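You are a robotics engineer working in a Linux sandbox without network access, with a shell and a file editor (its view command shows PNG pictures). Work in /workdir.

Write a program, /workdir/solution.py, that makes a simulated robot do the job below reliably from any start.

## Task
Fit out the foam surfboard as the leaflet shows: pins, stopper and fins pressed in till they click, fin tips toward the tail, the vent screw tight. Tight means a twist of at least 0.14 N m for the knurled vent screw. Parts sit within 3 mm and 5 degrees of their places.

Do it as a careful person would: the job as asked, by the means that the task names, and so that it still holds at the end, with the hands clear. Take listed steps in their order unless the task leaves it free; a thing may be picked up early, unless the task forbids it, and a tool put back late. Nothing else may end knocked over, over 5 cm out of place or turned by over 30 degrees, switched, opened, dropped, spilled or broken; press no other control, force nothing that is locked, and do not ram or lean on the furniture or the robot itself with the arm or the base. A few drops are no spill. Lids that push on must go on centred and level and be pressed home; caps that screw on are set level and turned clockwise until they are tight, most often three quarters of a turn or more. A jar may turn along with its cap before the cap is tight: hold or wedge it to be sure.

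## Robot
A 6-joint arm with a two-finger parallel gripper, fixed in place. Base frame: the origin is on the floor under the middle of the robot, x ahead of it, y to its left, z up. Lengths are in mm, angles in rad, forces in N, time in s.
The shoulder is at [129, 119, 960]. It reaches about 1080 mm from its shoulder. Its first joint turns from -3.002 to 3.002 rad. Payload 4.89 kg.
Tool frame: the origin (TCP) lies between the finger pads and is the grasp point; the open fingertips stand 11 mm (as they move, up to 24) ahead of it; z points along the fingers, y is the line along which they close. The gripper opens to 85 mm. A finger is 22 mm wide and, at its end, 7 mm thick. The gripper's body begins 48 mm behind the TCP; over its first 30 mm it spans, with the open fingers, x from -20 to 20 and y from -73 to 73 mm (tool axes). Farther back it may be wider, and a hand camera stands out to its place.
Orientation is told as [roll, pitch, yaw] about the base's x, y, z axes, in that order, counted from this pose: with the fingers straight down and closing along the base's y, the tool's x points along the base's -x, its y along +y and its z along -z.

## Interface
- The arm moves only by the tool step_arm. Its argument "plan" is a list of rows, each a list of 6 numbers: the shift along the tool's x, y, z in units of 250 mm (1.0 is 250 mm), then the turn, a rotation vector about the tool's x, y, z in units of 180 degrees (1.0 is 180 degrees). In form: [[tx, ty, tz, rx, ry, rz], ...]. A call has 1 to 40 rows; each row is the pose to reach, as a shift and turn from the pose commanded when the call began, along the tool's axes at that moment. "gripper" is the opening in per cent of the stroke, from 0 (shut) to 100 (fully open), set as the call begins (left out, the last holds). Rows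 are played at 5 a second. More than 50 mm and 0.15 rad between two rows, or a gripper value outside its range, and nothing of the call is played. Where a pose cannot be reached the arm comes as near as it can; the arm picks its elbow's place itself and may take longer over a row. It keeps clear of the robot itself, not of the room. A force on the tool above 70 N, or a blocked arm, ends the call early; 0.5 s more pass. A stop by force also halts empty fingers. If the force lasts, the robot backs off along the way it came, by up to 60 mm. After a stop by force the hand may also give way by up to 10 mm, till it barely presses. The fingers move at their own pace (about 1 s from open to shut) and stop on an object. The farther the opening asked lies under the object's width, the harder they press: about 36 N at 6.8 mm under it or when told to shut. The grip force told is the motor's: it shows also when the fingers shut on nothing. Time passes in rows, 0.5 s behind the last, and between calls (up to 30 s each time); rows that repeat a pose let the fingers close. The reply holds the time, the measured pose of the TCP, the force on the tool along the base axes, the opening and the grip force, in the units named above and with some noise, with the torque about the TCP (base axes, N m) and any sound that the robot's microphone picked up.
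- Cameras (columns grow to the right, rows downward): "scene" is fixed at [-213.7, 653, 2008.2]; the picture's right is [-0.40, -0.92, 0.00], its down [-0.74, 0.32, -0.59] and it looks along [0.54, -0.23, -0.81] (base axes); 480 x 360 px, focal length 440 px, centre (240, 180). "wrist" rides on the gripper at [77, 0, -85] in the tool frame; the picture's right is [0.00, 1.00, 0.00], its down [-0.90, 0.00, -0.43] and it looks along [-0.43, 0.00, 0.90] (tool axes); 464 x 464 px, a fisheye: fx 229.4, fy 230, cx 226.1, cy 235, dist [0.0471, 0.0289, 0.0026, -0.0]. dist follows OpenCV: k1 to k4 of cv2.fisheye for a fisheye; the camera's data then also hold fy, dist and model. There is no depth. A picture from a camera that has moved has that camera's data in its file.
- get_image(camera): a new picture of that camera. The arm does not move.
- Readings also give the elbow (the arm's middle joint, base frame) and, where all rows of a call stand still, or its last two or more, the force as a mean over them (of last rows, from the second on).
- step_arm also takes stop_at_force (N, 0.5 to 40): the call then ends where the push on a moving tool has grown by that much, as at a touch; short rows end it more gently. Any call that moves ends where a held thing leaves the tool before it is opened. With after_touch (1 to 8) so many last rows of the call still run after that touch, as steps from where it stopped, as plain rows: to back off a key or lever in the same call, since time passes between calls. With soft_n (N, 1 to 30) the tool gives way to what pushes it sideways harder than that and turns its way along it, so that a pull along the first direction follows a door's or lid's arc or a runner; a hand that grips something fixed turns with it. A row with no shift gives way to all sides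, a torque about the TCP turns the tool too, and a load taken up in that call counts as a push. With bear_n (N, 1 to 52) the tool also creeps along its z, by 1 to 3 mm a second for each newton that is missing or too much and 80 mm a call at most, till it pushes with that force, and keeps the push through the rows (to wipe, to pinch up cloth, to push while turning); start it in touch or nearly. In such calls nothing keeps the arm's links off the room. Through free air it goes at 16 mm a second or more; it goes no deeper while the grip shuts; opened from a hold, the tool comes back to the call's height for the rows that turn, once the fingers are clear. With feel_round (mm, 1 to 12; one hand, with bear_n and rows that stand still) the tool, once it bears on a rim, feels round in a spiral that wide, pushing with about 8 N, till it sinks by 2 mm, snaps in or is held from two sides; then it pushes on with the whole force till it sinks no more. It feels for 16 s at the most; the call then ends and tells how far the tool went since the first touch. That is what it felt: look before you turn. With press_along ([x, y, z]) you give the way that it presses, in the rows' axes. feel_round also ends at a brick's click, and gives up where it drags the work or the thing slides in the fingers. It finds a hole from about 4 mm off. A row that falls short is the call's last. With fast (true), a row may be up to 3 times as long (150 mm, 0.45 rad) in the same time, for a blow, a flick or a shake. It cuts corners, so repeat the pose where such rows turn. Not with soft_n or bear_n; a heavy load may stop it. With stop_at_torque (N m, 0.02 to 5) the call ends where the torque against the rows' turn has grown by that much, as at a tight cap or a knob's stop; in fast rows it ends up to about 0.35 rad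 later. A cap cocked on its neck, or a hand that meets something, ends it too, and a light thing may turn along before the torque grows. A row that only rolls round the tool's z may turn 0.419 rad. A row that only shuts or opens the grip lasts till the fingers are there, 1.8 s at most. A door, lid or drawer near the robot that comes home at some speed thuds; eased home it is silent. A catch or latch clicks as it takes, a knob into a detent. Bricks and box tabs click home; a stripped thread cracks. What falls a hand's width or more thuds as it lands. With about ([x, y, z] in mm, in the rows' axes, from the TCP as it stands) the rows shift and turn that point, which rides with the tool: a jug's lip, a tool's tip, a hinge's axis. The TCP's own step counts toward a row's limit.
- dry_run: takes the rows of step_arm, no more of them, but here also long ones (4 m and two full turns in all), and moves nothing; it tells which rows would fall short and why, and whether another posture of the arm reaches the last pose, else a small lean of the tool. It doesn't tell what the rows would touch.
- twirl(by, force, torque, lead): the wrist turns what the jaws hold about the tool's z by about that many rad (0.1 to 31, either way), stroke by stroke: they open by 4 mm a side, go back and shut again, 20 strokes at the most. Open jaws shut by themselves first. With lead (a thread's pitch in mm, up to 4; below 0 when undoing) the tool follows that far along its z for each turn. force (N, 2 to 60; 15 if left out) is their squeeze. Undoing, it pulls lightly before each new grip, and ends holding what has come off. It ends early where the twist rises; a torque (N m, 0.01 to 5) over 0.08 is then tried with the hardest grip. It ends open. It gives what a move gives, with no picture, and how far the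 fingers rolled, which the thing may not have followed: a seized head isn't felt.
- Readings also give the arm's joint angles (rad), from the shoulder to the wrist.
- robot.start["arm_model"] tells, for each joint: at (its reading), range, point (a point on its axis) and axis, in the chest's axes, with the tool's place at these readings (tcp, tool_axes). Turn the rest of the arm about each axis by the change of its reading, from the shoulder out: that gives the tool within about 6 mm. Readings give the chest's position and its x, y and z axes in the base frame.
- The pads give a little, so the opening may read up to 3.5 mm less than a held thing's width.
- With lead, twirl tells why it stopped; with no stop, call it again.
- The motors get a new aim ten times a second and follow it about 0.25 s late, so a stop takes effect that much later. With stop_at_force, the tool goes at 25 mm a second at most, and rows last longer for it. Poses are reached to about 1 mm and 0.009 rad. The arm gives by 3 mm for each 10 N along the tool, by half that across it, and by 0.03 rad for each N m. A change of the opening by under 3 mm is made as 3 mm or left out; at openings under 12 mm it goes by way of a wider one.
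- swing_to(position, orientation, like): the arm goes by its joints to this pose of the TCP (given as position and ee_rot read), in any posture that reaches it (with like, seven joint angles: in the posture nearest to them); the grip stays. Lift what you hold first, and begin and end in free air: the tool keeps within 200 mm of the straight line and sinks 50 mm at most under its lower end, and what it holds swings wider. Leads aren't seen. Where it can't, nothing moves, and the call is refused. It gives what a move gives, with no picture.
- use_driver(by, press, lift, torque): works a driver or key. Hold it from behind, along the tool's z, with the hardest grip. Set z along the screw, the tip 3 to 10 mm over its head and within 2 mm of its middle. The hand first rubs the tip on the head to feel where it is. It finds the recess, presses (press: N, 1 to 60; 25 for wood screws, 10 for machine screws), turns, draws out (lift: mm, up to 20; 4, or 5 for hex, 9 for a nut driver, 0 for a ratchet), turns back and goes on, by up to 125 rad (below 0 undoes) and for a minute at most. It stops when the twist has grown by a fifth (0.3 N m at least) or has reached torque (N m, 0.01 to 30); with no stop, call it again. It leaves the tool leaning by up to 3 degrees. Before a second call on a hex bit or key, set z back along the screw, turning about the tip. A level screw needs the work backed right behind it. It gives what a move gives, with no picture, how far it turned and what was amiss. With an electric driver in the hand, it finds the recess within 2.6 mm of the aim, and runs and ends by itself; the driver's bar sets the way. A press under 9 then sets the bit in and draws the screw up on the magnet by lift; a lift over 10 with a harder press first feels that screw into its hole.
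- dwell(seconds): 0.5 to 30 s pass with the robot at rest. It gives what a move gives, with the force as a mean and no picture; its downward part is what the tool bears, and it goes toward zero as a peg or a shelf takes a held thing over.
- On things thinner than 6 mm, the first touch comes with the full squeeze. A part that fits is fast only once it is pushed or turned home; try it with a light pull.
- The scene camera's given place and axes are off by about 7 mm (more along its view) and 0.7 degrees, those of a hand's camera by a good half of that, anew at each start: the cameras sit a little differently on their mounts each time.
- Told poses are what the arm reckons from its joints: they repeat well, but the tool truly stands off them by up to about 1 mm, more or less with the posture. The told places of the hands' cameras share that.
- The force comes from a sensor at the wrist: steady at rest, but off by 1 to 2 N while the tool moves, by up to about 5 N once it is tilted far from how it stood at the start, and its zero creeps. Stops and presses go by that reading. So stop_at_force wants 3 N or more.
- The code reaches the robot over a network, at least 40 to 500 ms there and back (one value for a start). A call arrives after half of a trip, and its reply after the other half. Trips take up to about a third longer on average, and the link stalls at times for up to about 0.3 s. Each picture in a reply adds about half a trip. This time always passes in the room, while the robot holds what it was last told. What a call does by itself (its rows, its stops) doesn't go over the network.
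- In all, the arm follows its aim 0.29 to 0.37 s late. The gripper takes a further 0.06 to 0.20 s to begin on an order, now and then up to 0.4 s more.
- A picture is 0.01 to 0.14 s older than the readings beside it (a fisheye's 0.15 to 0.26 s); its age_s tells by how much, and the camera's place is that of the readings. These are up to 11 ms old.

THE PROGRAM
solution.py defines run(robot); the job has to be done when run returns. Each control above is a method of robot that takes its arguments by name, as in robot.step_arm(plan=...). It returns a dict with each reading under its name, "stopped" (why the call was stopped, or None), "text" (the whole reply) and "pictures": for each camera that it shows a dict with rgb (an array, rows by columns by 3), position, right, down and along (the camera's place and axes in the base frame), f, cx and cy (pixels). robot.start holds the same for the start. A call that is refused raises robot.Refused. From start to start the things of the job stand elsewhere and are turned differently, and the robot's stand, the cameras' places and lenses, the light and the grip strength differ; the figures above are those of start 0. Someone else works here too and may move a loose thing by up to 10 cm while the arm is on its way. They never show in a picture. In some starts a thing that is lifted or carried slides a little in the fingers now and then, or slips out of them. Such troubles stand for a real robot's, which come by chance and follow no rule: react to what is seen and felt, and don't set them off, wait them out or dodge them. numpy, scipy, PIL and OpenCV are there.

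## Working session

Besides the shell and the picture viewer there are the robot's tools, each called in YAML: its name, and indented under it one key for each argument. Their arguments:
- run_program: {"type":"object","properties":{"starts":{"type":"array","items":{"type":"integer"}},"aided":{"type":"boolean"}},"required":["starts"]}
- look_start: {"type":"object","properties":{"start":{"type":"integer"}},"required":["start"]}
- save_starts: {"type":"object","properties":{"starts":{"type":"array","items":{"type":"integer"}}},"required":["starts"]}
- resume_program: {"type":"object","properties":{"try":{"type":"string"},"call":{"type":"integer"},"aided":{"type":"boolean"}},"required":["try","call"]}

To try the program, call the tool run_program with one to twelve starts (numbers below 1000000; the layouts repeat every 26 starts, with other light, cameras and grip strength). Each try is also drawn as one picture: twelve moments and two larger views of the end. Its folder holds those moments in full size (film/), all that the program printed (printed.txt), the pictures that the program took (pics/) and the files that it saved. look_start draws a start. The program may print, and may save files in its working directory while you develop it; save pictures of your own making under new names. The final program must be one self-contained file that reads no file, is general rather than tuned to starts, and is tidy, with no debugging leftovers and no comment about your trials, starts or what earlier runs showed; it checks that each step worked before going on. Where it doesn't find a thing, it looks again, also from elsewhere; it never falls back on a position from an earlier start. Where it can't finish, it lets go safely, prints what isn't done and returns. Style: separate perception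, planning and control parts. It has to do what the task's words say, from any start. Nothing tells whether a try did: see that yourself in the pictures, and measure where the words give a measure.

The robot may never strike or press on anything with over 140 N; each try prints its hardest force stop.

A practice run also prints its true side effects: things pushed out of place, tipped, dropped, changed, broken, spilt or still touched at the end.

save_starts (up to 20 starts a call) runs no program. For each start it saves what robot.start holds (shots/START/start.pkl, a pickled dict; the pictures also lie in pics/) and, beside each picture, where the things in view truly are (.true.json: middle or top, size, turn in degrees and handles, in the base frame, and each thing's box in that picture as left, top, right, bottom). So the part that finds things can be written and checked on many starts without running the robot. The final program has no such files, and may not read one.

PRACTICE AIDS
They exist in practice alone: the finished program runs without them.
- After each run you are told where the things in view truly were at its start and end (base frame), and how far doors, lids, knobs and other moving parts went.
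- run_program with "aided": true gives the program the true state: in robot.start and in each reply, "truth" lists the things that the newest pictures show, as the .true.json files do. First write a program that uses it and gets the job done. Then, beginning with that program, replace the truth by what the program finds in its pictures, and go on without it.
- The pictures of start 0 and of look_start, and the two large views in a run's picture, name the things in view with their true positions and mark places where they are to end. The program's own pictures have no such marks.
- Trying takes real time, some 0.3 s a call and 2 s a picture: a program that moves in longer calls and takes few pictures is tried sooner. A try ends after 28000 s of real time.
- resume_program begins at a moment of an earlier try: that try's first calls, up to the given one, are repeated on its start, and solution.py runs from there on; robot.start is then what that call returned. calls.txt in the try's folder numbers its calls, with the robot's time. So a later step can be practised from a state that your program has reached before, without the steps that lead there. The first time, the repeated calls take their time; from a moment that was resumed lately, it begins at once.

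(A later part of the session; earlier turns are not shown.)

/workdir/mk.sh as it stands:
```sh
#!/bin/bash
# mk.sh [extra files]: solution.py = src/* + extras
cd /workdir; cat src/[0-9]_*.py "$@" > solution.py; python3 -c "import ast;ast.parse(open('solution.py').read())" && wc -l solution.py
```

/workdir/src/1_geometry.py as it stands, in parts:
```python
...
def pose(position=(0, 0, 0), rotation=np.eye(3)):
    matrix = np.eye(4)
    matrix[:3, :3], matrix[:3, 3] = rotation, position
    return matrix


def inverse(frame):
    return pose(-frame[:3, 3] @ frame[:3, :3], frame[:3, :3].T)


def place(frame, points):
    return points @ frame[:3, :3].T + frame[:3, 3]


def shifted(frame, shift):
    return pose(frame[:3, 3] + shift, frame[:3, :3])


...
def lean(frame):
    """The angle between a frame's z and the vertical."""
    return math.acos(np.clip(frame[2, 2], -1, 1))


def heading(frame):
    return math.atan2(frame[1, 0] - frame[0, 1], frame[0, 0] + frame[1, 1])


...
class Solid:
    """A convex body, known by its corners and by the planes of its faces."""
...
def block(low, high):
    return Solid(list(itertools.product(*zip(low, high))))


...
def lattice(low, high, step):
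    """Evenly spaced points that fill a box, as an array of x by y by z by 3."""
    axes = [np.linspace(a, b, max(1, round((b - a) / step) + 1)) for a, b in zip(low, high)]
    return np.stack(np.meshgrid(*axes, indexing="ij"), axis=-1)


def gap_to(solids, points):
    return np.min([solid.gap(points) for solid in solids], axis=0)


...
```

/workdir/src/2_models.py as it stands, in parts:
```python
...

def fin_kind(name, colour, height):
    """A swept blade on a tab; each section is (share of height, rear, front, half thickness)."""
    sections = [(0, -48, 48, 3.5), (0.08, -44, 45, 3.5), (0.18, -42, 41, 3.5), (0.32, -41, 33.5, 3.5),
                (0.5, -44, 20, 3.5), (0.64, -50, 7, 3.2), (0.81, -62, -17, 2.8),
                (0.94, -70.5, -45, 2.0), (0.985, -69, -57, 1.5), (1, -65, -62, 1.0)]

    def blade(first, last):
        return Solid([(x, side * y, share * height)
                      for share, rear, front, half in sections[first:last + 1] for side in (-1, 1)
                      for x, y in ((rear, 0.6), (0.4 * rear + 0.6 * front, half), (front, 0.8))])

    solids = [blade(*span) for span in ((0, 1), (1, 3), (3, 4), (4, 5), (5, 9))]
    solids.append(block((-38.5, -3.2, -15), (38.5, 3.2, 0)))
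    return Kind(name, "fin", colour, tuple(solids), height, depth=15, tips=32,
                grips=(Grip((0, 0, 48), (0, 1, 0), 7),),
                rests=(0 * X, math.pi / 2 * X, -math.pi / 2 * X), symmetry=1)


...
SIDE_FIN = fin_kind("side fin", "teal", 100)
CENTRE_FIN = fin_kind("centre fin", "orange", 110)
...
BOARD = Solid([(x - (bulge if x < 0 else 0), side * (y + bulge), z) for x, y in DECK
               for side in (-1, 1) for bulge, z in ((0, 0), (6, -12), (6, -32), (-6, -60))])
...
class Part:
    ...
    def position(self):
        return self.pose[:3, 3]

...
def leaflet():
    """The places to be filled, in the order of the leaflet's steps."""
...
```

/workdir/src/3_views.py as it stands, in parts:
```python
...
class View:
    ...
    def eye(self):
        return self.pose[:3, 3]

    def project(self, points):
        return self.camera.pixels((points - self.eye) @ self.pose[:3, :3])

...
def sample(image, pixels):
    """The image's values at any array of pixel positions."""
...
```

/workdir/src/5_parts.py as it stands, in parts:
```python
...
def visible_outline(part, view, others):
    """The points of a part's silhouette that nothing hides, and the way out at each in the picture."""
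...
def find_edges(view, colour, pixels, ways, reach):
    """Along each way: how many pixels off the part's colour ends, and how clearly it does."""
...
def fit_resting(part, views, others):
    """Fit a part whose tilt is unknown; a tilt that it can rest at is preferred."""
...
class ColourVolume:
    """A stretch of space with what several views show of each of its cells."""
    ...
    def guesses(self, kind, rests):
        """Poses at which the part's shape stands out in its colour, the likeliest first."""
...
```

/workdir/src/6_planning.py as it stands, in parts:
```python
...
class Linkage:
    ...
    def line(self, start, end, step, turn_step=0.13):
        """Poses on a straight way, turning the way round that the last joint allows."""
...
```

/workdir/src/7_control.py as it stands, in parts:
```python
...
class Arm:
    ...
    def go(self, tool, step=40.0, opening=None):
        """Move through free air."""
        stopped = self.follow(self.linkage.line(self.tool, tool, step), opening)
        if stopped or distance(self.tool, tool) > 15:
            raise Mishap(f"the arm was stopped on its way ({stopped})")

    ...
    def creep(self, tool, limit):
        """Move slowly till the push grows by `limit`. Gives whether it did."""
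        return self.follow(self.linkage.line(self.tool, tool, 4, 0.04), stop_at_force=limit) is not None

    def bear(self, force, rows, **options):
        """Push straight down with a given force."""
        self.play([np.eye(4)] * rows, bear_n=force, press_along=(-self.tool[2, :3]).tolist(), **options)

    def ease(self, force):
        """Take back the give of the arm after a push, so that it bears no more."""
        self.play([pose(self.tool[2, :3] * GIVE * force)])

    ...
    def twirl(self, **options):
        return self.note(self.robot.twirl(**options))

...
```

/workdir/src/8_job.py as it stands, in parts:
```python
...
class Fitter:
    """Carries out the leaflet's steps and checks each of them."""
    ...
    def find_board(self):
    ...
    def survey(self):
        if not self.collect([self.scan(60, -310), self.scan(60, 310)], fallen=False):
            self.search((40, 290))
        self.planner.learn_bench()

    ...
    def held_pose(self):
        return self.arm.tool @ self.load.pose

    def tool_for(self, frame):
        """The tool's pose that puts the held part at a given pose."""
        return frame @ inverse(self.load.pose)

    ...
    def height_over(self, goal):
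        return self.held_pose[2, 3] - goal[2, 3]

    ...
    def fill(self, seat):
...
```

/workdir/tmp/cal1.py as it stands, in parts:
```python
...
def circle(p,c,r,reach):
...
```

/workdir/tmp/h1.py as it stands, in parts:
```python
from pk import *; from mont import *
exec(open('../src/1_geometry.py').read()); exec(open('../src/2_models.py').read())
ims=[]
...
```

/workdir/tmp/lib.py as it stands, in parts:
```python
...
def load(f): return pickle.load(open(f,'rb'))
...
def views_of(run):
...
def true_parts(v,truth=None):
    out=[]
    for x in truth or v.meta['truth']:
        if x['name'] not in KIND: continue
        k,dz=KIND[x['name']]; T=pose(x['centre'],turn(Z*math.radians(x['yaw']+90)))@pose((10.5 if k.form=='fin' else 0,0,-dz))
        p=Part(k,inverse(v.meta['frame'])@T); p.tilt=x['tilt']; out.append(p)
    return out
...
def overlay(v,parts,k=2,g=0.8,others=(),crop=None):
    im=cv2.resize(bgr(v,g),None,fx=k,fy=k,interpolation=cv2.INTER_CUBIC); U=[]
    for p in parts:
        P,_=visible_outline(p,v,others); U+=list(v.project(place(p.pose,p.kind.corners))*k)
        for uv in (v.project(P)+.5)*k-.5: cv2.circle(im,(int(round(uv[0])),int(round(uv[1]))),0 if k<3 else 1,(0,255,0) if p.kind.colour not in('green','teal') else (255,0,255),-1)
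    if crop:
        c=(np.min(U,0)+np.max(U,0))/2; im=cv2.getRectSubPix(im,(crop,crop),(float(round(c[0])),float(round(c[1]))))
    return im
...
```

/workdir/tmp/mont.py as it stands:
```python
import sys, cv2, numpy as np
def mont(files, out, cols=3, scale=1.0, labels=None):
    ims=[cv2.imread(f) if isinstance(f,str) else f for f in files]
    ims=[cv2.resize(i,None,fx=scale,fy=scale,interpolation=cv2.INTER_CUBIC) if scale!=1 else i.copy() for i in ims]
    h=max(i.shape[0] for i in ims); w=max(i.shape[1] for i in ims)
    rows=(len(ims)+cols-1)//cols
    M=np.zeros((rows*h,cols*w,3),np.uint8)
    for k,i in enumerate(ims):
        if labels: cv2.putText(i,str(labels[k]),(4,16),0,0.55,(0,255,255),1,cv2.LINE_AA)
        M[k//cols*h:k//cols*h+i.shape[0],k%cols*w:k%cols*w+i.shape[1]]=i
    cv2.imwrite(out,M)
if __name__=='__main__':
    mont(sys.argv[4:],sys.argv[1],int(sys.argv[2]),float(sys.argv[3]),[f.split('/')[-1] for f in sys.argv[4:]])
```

run_program:
  starts: [0]

```text
start 0: the program ran to its end; ended at 71 s after 23 calls; force stops 0; side effects: none; picture: runs/019_start0/film.png
truly, at the start (base frame, mm): fin box middle [391.0, 549.0, 752.0], turned -36.0 degrees; fin box middle [336.0, 595.0, 752.0], turned -50.0 degrees; fin box middle [276.0, 650.0, 752.0], turned -42.0 degrees; push pin middle [732.0, 174.0, 765.0], turned -45.0 degrees; push pin middle [775.0, 132.0, 765.0], turned -45.0 degrees; push pin middle [768.0, 210.0, 765.0], turned -45.0 degrees; push pin middle [810.0, 167.0, 765.0], turned -45.0 degrees; push pin middle [803.0, 245.0, 765.0], turned -45.0 degrees; push pin middle [846.0, 203.0, 765.0], turned -45.0 degrees; knurled vent screw middle [842.0, 284.0, 769.0], turned -45.0 degrees; leash stopper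 middle [884.0, 241.0, 768.0], turned -45.0 degrees; centre fin middle [403.0, 757.0, 810.0], turned -45.0 degrees; side fin middle [446.0, 715.0, 805.0], turned -45.0 degrees; side fin middle [488.0, 673.0, 805.0], turned -45.0 degrees
truly, at the end (base frame, mm): fin box middle [391.0, 549.0, 752.0], turned -36.0 degrees; fin box middle [336.0, 595.0, 752.0], turned -50.0 degrees; fin box middle [276.0, 650.0, 752.0], turned -42.0 degrees; push pin middle [732.0, 174.0, 765.0], turned -45.0 degrees; push pin middle [775.0, 132.0, 765.0], turned -45.0 degrees; push pin middle [768.0, 210.0, 765.0], turned -45.0 degrees; push pin middle [810.0, 167.0, 765.0], turned -45.0 degrees; push pin middle [803.0, 245.0, 765.0], turned -45.0 degrees; push pin middle [846.0, 203.0, 765.0], turned -45.0 degrees; knurled vent screw middle [842.0, 284.0, 769.0], turned -45.0 degrees; leash stopper middle [884.0, 241.0, 768.0], turned -45.0 degrees; centre fin middle [403.0, 757.0, 810.0], turned -45.0 degrees; side fin middle [446.0, 715.0, 805.0], turned -45.0 degrees; side fin middle [488.0, 673.0, 805.0], turned -45.0 degrees
[  0. -37.   0.] True tcp [ 3.298e+02 -3.000e-01  2.630e+01] cam [217.1  -0.6  47.8] model room 0.3 [ 25.6  64.6 112.1 138. ] [158.  99.  99.] [1.3 1.3 1.7] [-0.18  0.12 -0.1 ]
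[  0. -49.   0.] True tcp [330.2   0.4  24.5] cam [215.6   0.4  22.2] model room 0.3 [ -1.9  38.5  86.8 107.7] [121.  47.  47.] [1.6 2.1 1.7] [-0.23  0.21 -0.24]
[  0. -63.   0.] True tcp [ 3.318e+02 -2.000e-01  6.000e+01] cam [221.6  -0.4  28.4] model room 39.4 [  1.8  42.   86.8 100.2] [105.  16.  16.] [1.6 1.8 0.6] [-0.13  0.18 -0.26]
[-53. -53.  78.] True tcp [4.214e+02 1.000e-01 7.460e+01] cam [341.3 -76.8 103.6] model room 36.3 [79.7 94.6 84.2 94. ] [94.  0.  0.] [1.7 3.1 2.4] [-0.15  0.32 -0.44]
[-60. -60.  75.] True tcp [419.4  -0.8 113.1] cam [335.8 -77.5 129.8] model room 62.2 [104.6 116.8  98.6 103.2] [97. -1. -1.] [1.3 2.8 3.1] [-0.1   0.37 -0.46]
```

```bash
cd /workdir
grep -n "^look\|^= search\|^> search\|^= exam" runs/017_start6/log.txt | tail -42 | grep -v "^[0-9]*:look" | cut -c1-140; grep -n "^look" runs/017_start14/log.txt | sed -n 97,102p
cat > tmp/s3.py <<'EOF'
from lib import *
V=views_of('017_start14')[97:101]
S=leaflet(); solids=[BOARD]+[x for s in S[:12] for x in Part(s.kind,s.pose).solids]
vol=ColourVolume(V,np.array([120-190,121-170,-100]),(270,291,60),4,solids)
k=SIDE_FIN; P=[]
for g in vol.guesses(k,k.rests)[:12]:
    f=fit_resting(Part(k,g),V,solids); p=Part(k,f.pose)
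    print(g[:3,3].round(),round(lean(g),2),round(heading(g),2),'->',p.position.round(1),round(lean(f.pose),2),'q%.2f d%.2f'%(f.quality,f.doubt),gap_to(solids,p.exposed).min().round(1)); P.append(p)
print([x for x in V[-1].meta['truth'] if x['name']=='side fin'][0]['tilt'],[ (p.position.round(),p.tilt) for p in true_parts(V[-1]) if p.kind is k])
b=min(P,key=lambda p:np.linalg.norm(p.position-(120,122,12)))
cv2.imwrite('o.png',np.hstack([overlay(v,[b],k=3,crop=380,others=solids) for v in V]))
EOF
cd tmp; python3 s3.py
```

```text
705:> search [447.  97.]
714:= search centre fin [451.6, -10.3, 49.9] h128.8 lean77.3 true-est ([-886.8, -92.8, -924.6], 91)
724:> search [452. -10.]
734:= search centre fin [467.2, -109.4, 32.4] h132.0 lean80.0 true-est ([-902.4, 6.3, -907.1], 91)
745:> search [ 467. -109.]
765:= search centre fin [456.8, -161.1, 35.6] h10.1 lean101.3 true-est ([-892.0, 58.0, -910.4], 91)
777:> search [ 457. -161.]
797:= search centre fin [471.7, -50.2, 25.3] h132.2 lean78.6 true-est ([-906.9, -53.0, -900.1], 91)
804:= examine centre fin [483.6, -54.2, 14.1] h138.1 lean83.8 true-est ([-918.8, -48.9, -888.9], 91)
584:look 96 check_hold < g < carry < advance
635:look 97 peek < scan < search < g
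637:look 98 peek < scan < search < g
639:look 99 peek < scan < search < g
641:look 100 peek < scan < search < g
643:look 101 peek < scan < search < g
[ 96. 124.  -7.] 0.0 3.01 -> [103.5 123.4  16.7] 0.09 q0.14 d0.34 -1.4
[136. 120.  -7.] 0.0 0.13 -> [113.8 128.3   7.6] 0.22 q0.32 d0.19 -3.8
[ 76. 120. -11.] 0.0 -2.88 -> [ 75.  114.7 -15.6] 0.11 q0.19 d0.52 -16.9
[104. 123.  13.] 0.0 3.14 -> [104.3 120.6  17. ] 0.08 q0.17 d0.26 -5.6
[108.  92.  56.] 1.57 0.0 -> [111.3  88.6  37.8] 1.15 q0.09 d0.46 17.6
[104. 118.  13.] 0.0 -0.13 -> [105.3 121.9  17.7] 0.27 q0.61 d0.11 -3.2
[ 70. 123.  60.] 1.57 1.83 -> [ 70.3 123.2  58.7] 1.47 q0.06 d0.39 31.1
[ 78. 136.  56.] 1.57 -1.96 -> [ 73.1 139.3  61. ] 1.62 q0.17 d0.29 29.3
[138. 116.  56.] 1.57 1.44 -> [128.  108.3  47.9] 1.7 q0.12 d0.36 1.7
[108. 150.  56.] 1.57 3.14 -> [104.5 152.9  36.5] 1.16 q0.10 d0.41 20.1
[142. 126.  44.] 1.57 -1.44 -> [141.5 126.1  30.9] 1.47 q0.13 d0.33 16.0
[110. 147.  60.] 1.57 -0.39 -> [107.9 150.   51.6] 1.52 q0.11 d0.33 32.5
16 [(array([119., 121.,  17.]), 16), (array([ 121., -124.,    8.]), 0)]
```

View /workdir/tmp/o.png

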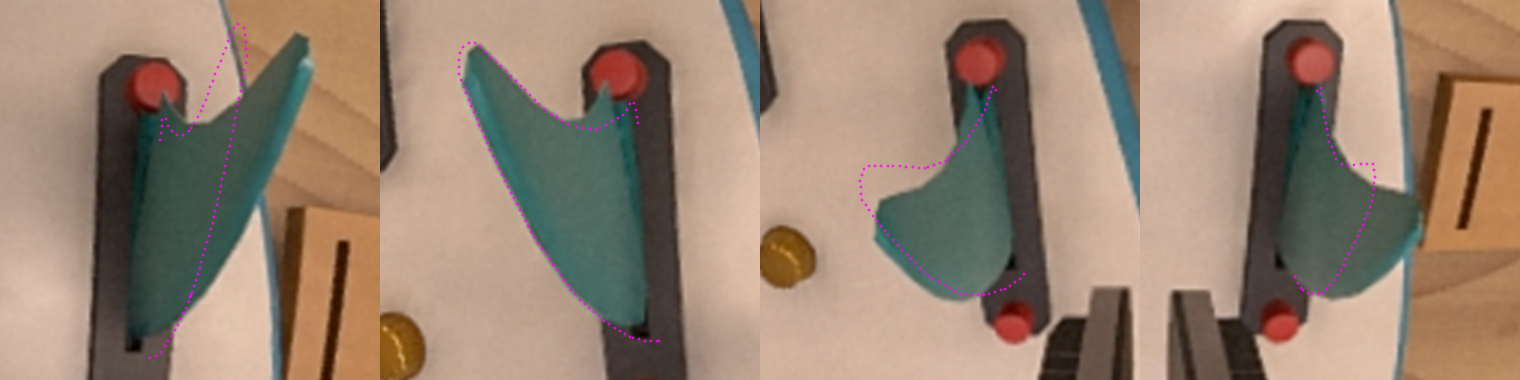

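```bash
cd /workdir; cat > tmp/s4.py <<'EOF'
from lib import *
# mean likeness of seated fins, back-projected on the fin's middle plane
out=[]
for kind,idx,spot in ((SIDE_FIN,(-6,-5),(120,-122)),(CENTRE_FIN,(-2,-1),(0,0))):
    acc=0;n=0
    G=lattice((-80,0,-5),(60,0,120),0.2)[:,0]
    for r in ('016_start0','017_start2','017_start4','017_start9','017_start17'):
        V=[v for v in views_of(r) if 'sits_right' in v.meta['tag']]
        for i in idx:
            v=V[i]; im=sample(v.rgb/v.camera.white,v.project(G+(*spot,8)))
            acc=acc+im; n+=1
    im=np.clip(acc/n*230,0,255).astype(np.uint8).transpose(1,0,2)[::-1,:,::-1].copy()
    for x in range(-80,61,10): cv2.line(im,((x+80)*5,0),((x+80)*5,625),(90,90,90) if x%50 else (0,0,0),1)
    for z in range(0,121,10): cv2.line(im,(0,(120-z)*5),(700,(120-z)*5),(90,90,90) if z%50 else (0,0,0),1)
    for c in kind.corners: cv2.circle(im,(int((c[0]+80)*5),int((120-c[2])*5)),2,(255,0,255),-1)
    out.append(im)
cv2.imwrite('o.png',np.hstack(out))
EOF
cd tmp; python3 s4.py
```

```text
(no output)
```

View /workdir/tmp/o.png

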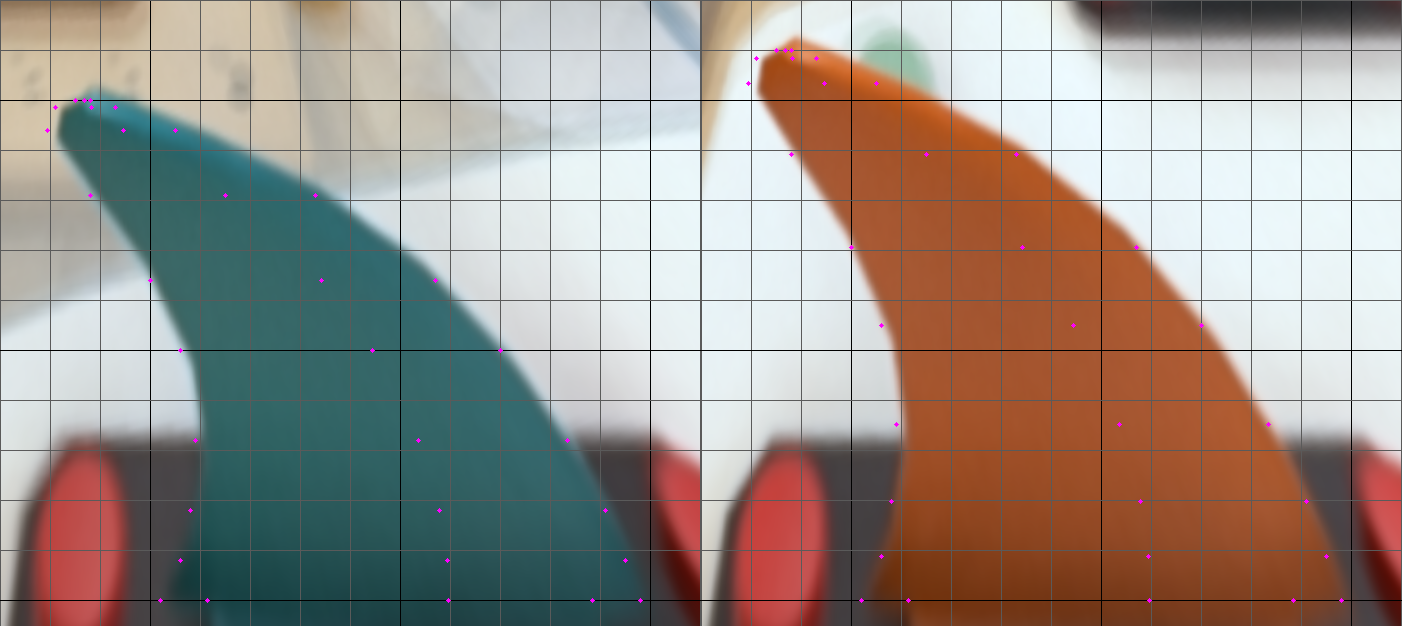

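```bash
cd /workdir; cat > tmp/s5.py <<'EOF'
from lib import *
def build(q,H):
    rear,front,sh=q[:7],q[7:14],np.r_[0,q[14:20]]; f,tr,tf,tm,tt=q[20:25]
    def sec(i):
        half=tm+(tt-tm)*sh[i]
        return [(x,s*y,sh[i]*H) for s in(-1,1) for x,y in((rear[i],tr),((1-f)*rear[i]+f*front[i],half),(front[i],tf))]
    return tuple([Solid(sec(i)+sec(i+1)) for i in range(6)]+[block((-38.5,-3.2,-15),(38.5,3.2,0))])
q=np.array([-46,-41.5,-39.5,-42,-50,-61,-68.5, 49,42,33,22,4,-18,-60, .17,.33,.49,.66,.82,.98, .6,.6,.8,3.5,3.0])
data=[]
for r in ('016_start0','017_start2','017_start4','017_start9','017_start17'):
    A=views_of(r); V=[v for v in A if 'sits_right' in v.meta['tag']]
    for kind,idx,spot in ((SIDE_FIN,(-6,-5),(120,-122)),(SIDE_FIN,(-4,-3),(120,122)),(CENTRE_FIN,(-2,-1),(0,0))):
        if r=='017_start2' and spot[1]<0: continue
        data+=[(V[i],kind,pose((*spot,8))) for i in idx]
    V=[v for v in A if 'scan' in v.meta['tag']][4:8]
    data+=[(v,CENTRE_FIN,pose((140,380,-67.3))) for v in V[:4]]
ts=np.arange(-14,14.1,.7)
for it in range(3):
    obs=[]
    for v,k,T in data:
        p=Part(replace(k,solids=build(q,k.height)),T); pts,ways=visible_outline(p,v,[]); pts,ways=pts[::2],ways[::2]
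        px=v.project(pts); off,cl=find_edges(v,k.colour,px,ways,4 if it==0 else 2); ok=cl>.6
        rays=v.rays(px+ways*off[:,None])[ok]; d=np.linalg.norm(pts-v.eye,axis=1)[ok]
        obs.append((k.height,place(inverse(T),v.eye+rays[:,None]*(d[:,None]+ts)[...,None]),170/d))
    G={H:(np.vstack([o[1] for o in obs if o[0]==H]).astype(np.float32),np.concatenate([o[2] for o in obs if o[0]==H])) for H in (100,110)}
    q0=q.copy()
    def res(q): return np.concatenate([gap_to(build(q,H)[:6],P).min(1)*w for H,(P,w) in G.items()]+[(q-q0)/np.r_[[3]*14,[.03]*6,.2,.5,.5,.3,.5]])
    f=least_squares(res,q,loss='soft_l1',f_scale=.3,diff_step=None,x_scale=np.r_[[1]*14,[.01]*6,.1,.3,.3,.3,.3],max_nfev=8,jac=lambda q:np.column_stack([(res(q+e)-r0)/e.sum() for r0 in [res(q)] for e in np.diag(np.r_[[.1]*14,[.002]*6,.01,.05,.05,.05,.05])]))
    q=f.x; print(np.median(abs(f.fun)).round(3),q.round(2).tolist())
EOF
cd tmp; time python3 s5.py
```

```text
0.172 [-46.26, -40.55, -39.43, -41.72, -50.23, -62.27, -71.82, 49.17, 42.75, 32.88, 22.3, 5.06, -17.85, -53.35, 0.17, 0.32, 0.48, 0.66, 0.83, 0.99, 0.7, 0.59, 0.92, 3.61, 2.19]
0.159 [-46.35, -40.59, -39.3, -41.85, -50.16, -62.03, -71.92, 49.13, 42.65, 32.91, 22.36, 4.99, -17.92, -53.08, 0.17, 0.32, 0.48, 0.66, 0.83, 0.99, 0.7, 0.55, 0.92, 3.62, 2.14]
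0.159 [-46.4, -40.62, -39.26, -41.93, -50.18, -61.95, -71.93, 49.13, 42.63, 32.92, 22.38, 4.97, -17.92, -52.9, 0.17, 0.32, 0.48, 0.66, 0.83, 0.99, 0.7, 0.52, 0.96, 3.63, 2.12]
real	0m22.419s
user	0m23.502s
sys	0m0.641s
```

```bash
cd /workdir/tmp; python3 - <<'EOF'
s=open('s5.py').read()
s=s.replace("q[:7],q[7:14],np.r_[0,q[14:20]]; f,tr,tf,tm,tt=q[20:25]","q[:8],q[8:16],np.r_[0,q[16:23]]; f,tr,tf,tm,tt=q[23:28]")
s=s.replace("range(6)]+","range(7)]+").replace("[:6],P)","[:7],P)")
s=s.replace("q=np.array([-46,-41.5,-39.5,-42,-50,-61,-68.5, 49,42,33,22,4,-18,-60, .17,.33,.49,.66,.82,.98, .6,.6,.8,3.5,3.0])","q=np.array([-46.3,-40.6,-39.3,-42,-50,-61.5,-68.5,-67, 49,42.6,33,22.3,5,-18,-42,-60, .17,.32,.48,.66,.83,.93,1, .7,.5,.9,3.5,3.0])")
s=s.replace("[3]*14,[.03]*6","[3]*16,[.03]*7").replace("[1]*14,[.01]*6","[1]*16,[.01]*7").replace("[.1]*14,[.002]*6","[.1]*16,[.002]*7")
open('s5.py','w').write(s)
EOF
python3 s5.py
```

```text
0.176 [-46.16, -40.31, -39.45, -41.66, -50.41, -61.86, -69.09, -66.23, 48.95, 42.65, 32.91, 22.11, 4.26, -18.04, -42.08, -57.61, 0.17, 0.32, 0.48, 0.67, 0.82, 0.94, 0.99, 0.63, 0.67, 1.2, 3.51, 2.5]
0.157 [-46.35, -40.4, -39.28, -41.84, -50.37, -61.45, -69.09, -66.38, 48.94, 42.45, 32.93, 22.21, 4.17, -17.78, -42.2, -57.36, 0.17, 0.32, 0.48, 0.67, 0.82, 0.94, 0.99, 0.66, 0.62, 1.17, 3.52, 2.46]
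0.164 [-46.43, -40.47, -39.24, -41.9, -50.41, -61.3, -69.09, -66.49, 48.96, 42.41, 32.94, 22.25, 4.18, -17.68, -42.21, -57.28, 0.17, 0.32, 0.48, 0.67, 0.82, 0.94, 0.99, 0.67, 0.58, 1.22, 3.52, 2.45]
```

```bash
cd /workdir; python3 - <<'EOF'
p='src/2_models.py'; s=open(p).read()
old=s[s.index('def fin_kind('):s.index('    solids.append(block((-38.5')]
new='''def fin_kind(name, colour, height):
    """A swept blade on a tab; each section is (share of the height, rear edge, front edge)."""
    sections = [(0, -46.4, 49), (0.17, -40.5, 42.4), (0.32, -39.3, 33), (0.48, -41.9, 22.2),
                (0.67, -50.4, 4.2), (0.82, -61.3, -17.7), (0.94, -69, -42.2), (0.995, -66.5, -57.5)]

    def blade(first, last):
        return Solid([(x, side * y, share * height)
                      for share, rear, front in sections[first:last + 1] for side in (-1, 1)
                      for x, y in ((rear, 0.6), ((rear + 2 * front) / 3, 3.5 - share), (front, 1.2))])

    solids = [blade(*span) for span in ((0, 1), (1, 2), (2, 3), (3, 4), (4, 7))]
'''
s=s.replace(old,new)
open(p,'w').write(s)
EOF
cat > dev/e5.py <<'EOF'
_enter=Fitter.enter
DONE=set()
def enter(self,goal):
    arm,kind=self.arm,self.load.kind
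    if kind is SIDE_FIN or kind is CENTRE_FIN: self.load.pose[1,3]=-0.35
    if kind not in DONE:
        DONE.add(kind)
        for axis in ((1,0) if kind is not CENTRE_FIN else (0,)):
            out=[]
            for d in ((1,-1,1.7,-1.7,2.4,-2.4,3.1,-3.1,0) if kind is not CENTRE_FIN else (-2,-2.7,-3.4,-4.1,0)):
                aim=self.tool_for(shifted(goal,np.eye(3)[axis]*d))
                arm.go(shifted(aim,Z*(kind.depth+10))); arm.go(shifted(aim,Z*(kind.depth+3)))
                e=(self.held_pose[:3,3]-goal[:3,3])[axis]
                hit=arm.creep(shifted(aim,Z*(kind.depth-7)),4); h=self.height_over(goal)
                if hit: arm.bear(6,6); arm.ease(6)
                out.append('%.1f:%.0f%s'%(e,h,'>%.0f'%self.height_over(goal) if hit else ''))
                arm.go(shifted(arm.tool,Z*(kind.depth+6-self.height_over(goal))),5)
            print(kind.name,'xy'[axis],' '.join(out))
    _enter(self,goal)
Fitter.enter=enter
_screw=Fitter.screw
def screw(self):
    _screw(self); arm=self.arm
    for tq in (0.25,0.3,0.4,0.5,0.65,0.8):
        arm.twirl(by=2,force=15,torque=tq,lead=1.75); print(tq,arm.reply['text'].split('fingers rolled')[1].replace('\n','|')[:150],arm.sounds)
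Fitter.screw=screw
_leaflet=leaflet
def work(self):
    self.find_board(); self.survey()
    for i in (0,1,3,4,5,6,9,10,12,13): self.fill(self.seats[i])
Fitter.work=work
EOF
./mk.sh dev/log.py dev/t1.py dev/e5.py
```

```text
1662 solution.py
```

run_program:
  starts: [1]
  aided: true

```text
start 1: the program ran to its end; ended at 1597 s after 1035 calls; force stops 0; side effects: none; picture: runs/020_start1/film.png
truly, at the start (base frame, mm): fin box middle [414.0, 519.0, 752.0], turned -47.0 degrees; fin box middle [357.0, 568.0, 752.0], turned -42.0 degrees; fin box middle [288.0, 648.0, 752.0], turned -53.0 degrees; push pin middle [732.0, 174.0, 765.0], turned -45.0 degrees; push pin middle [775.0, 132.0, 765.0], turned -45.0 degrees; push pin middle [768.0, 210.0, 765.0], turned -45.0 degrees; push pin middle [810.0, 167.0, 765.0], turned -45.0 degrees; push pin middle [803.0, 245.0, 765.0], turned -45.0 degrees; push pin middle [846.0, 203.0, 765.0], turned -45.0 degrees; knurled vent screw middle [842.0, 284.0, 769.0], turned -45.0 degrees; leash stopper middle [884.0, 241.0, 768.0], turned -45.0 degrees; centre fin middle [403.0, 757.0, 810.0], turned -45.0 degrees; side fin middle [446.0, 715.0, 805.0], turned -45.0 degrees; side fin middle [488.0, 673.0, 805.0], turned -45.0 degrees
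truly, at the end (base frame, mm): fin box middle [414.0, 519.0, 752.0], turned -47.0 degrees; fin box middle [581.0, 397.0, 826.0], turned -45.0 degrees; fin box middle [579.0, 568.0, 826.0], turned -45.0 degrees; push pin middle [535.0, 352.0, 835.0], turned -44.0 degrees; push pin middle [775.0, 132.0, 765.0], turned -45.0 degrees; push pin middle [534.0, 523.0, 835.0], turned -45.0 degrees; push pin middle [810.0, 167.0, 765.0], turned -45.0 degrees; push pin middle [626.0, 442.0, 835.0], turned -44.0 degrees; push pin middle [624.0, 613.0, 835.0], turned -45.0 degrees; knurled vent screw middle [690.0, 507.0, 831.0], turned -62.0 degrees; leash stopper middle [609.0, 312.0, 830.0], turned -46.0 degrees; centre fin middle [573.0, 390.0, 886.0], turned -44.0 degrees; side fin middle [446.0, 715.0, 805.0], turned -45.0 degrees; side fin middle [572.0, 561.0, 881.0], turned -45.0 degrees
fin box y 1.2:9 -0.7:9 1.4:10 -1.6:14>6 3.2:13>4 -2.0:15>15 2.7:15>15 -3.3:15>15 0.8:9
fin box x 0.6:9 -0.1:13>4 1.7:14>13 -0.9:15>7 2.4:15>15 -2.9:15>15 3.8:15>15 -3.0:15>15 -0.1:10
pin y 0.9:14 -0.7:14 1.4:19>19 -1.7:14 2.6:19>19 -2.6:14>12 3.2:19>19 -3.5:14>13 -0.6:14>10
pin x 1.2:14 -0.7:14 1.9:19>19 -1.7:16>12 2.8:19>19 -2.5:14 3.6:19>19 -2.7:13 -0.1:18>18
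vent screw y 0.6:9>9 -1.0:9>9 1.2:9>9 -2.3:10>10 2.5:11>11 -2.5:10>10 3.0:11>11 -3.1:11>11 -0.3:10>10
vent screw x 0.4:10>10 -1.6:10>10 2.2:11>11 -1.7:11>11 2.2:10>10 -2.2:11>11 4.3:10>10 -2.7:11>11 -0.1:11>11
0.25 : 0.0|strokes: 2|stopped: the twist at the wrist rose to the torque asked for 
0.3 : 0.105|strokes: 2|stopped: the twist at the wrist rose to the torque asked for 
0.4 : 0.105|strokes: 2|stopped: the twist at the wrist rose to the torque asked for 
0.5 : 0.105|strokes: 2|stopped: the twist at the wrist rose to the torque asked for 
0.65 : 0.593|strokes: 2|stopped: the twist at the wrist rose to the torque asked for 
0.8 : 2.007|strokes: 2 
leash stopper y 0.9:11>3 -0.5:11>0 2.5:13>13 -1.2:9>3 3.2:13>13 -2.1:13>6 2.8:13>13 -3.0:13>13 0.6:7
leash stopper x 1.0:7 -1.0:11>4 2.5:10>3 -1.6:13>6 2.7:13>13 -2.1:13>13 3.9:13>13 -2.6:13>13 0.4:7
side fin y 0.9:13>5 -1.3:8 1.8:15>15 -1.3:8 2.2:15>15 -2.7:15>7 2.3:15>15 -2.3:9 -1.0:9
side fin x 0.7:13>5 -0.9:8 1.6:15>15 -2.1:15>13 2.6:8 -2.3:13>12 2.9:8 -3.0:11>11 0.0:10
left fin: the side fin did not click
centre fin x -1.9:14>12 -3.1:12>10 -2.8:10>9 -4.7:9 0.9:8
centre fin: the centre fin did not click
Not done: right fin box, right rear pin, right front pin, right fin
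```

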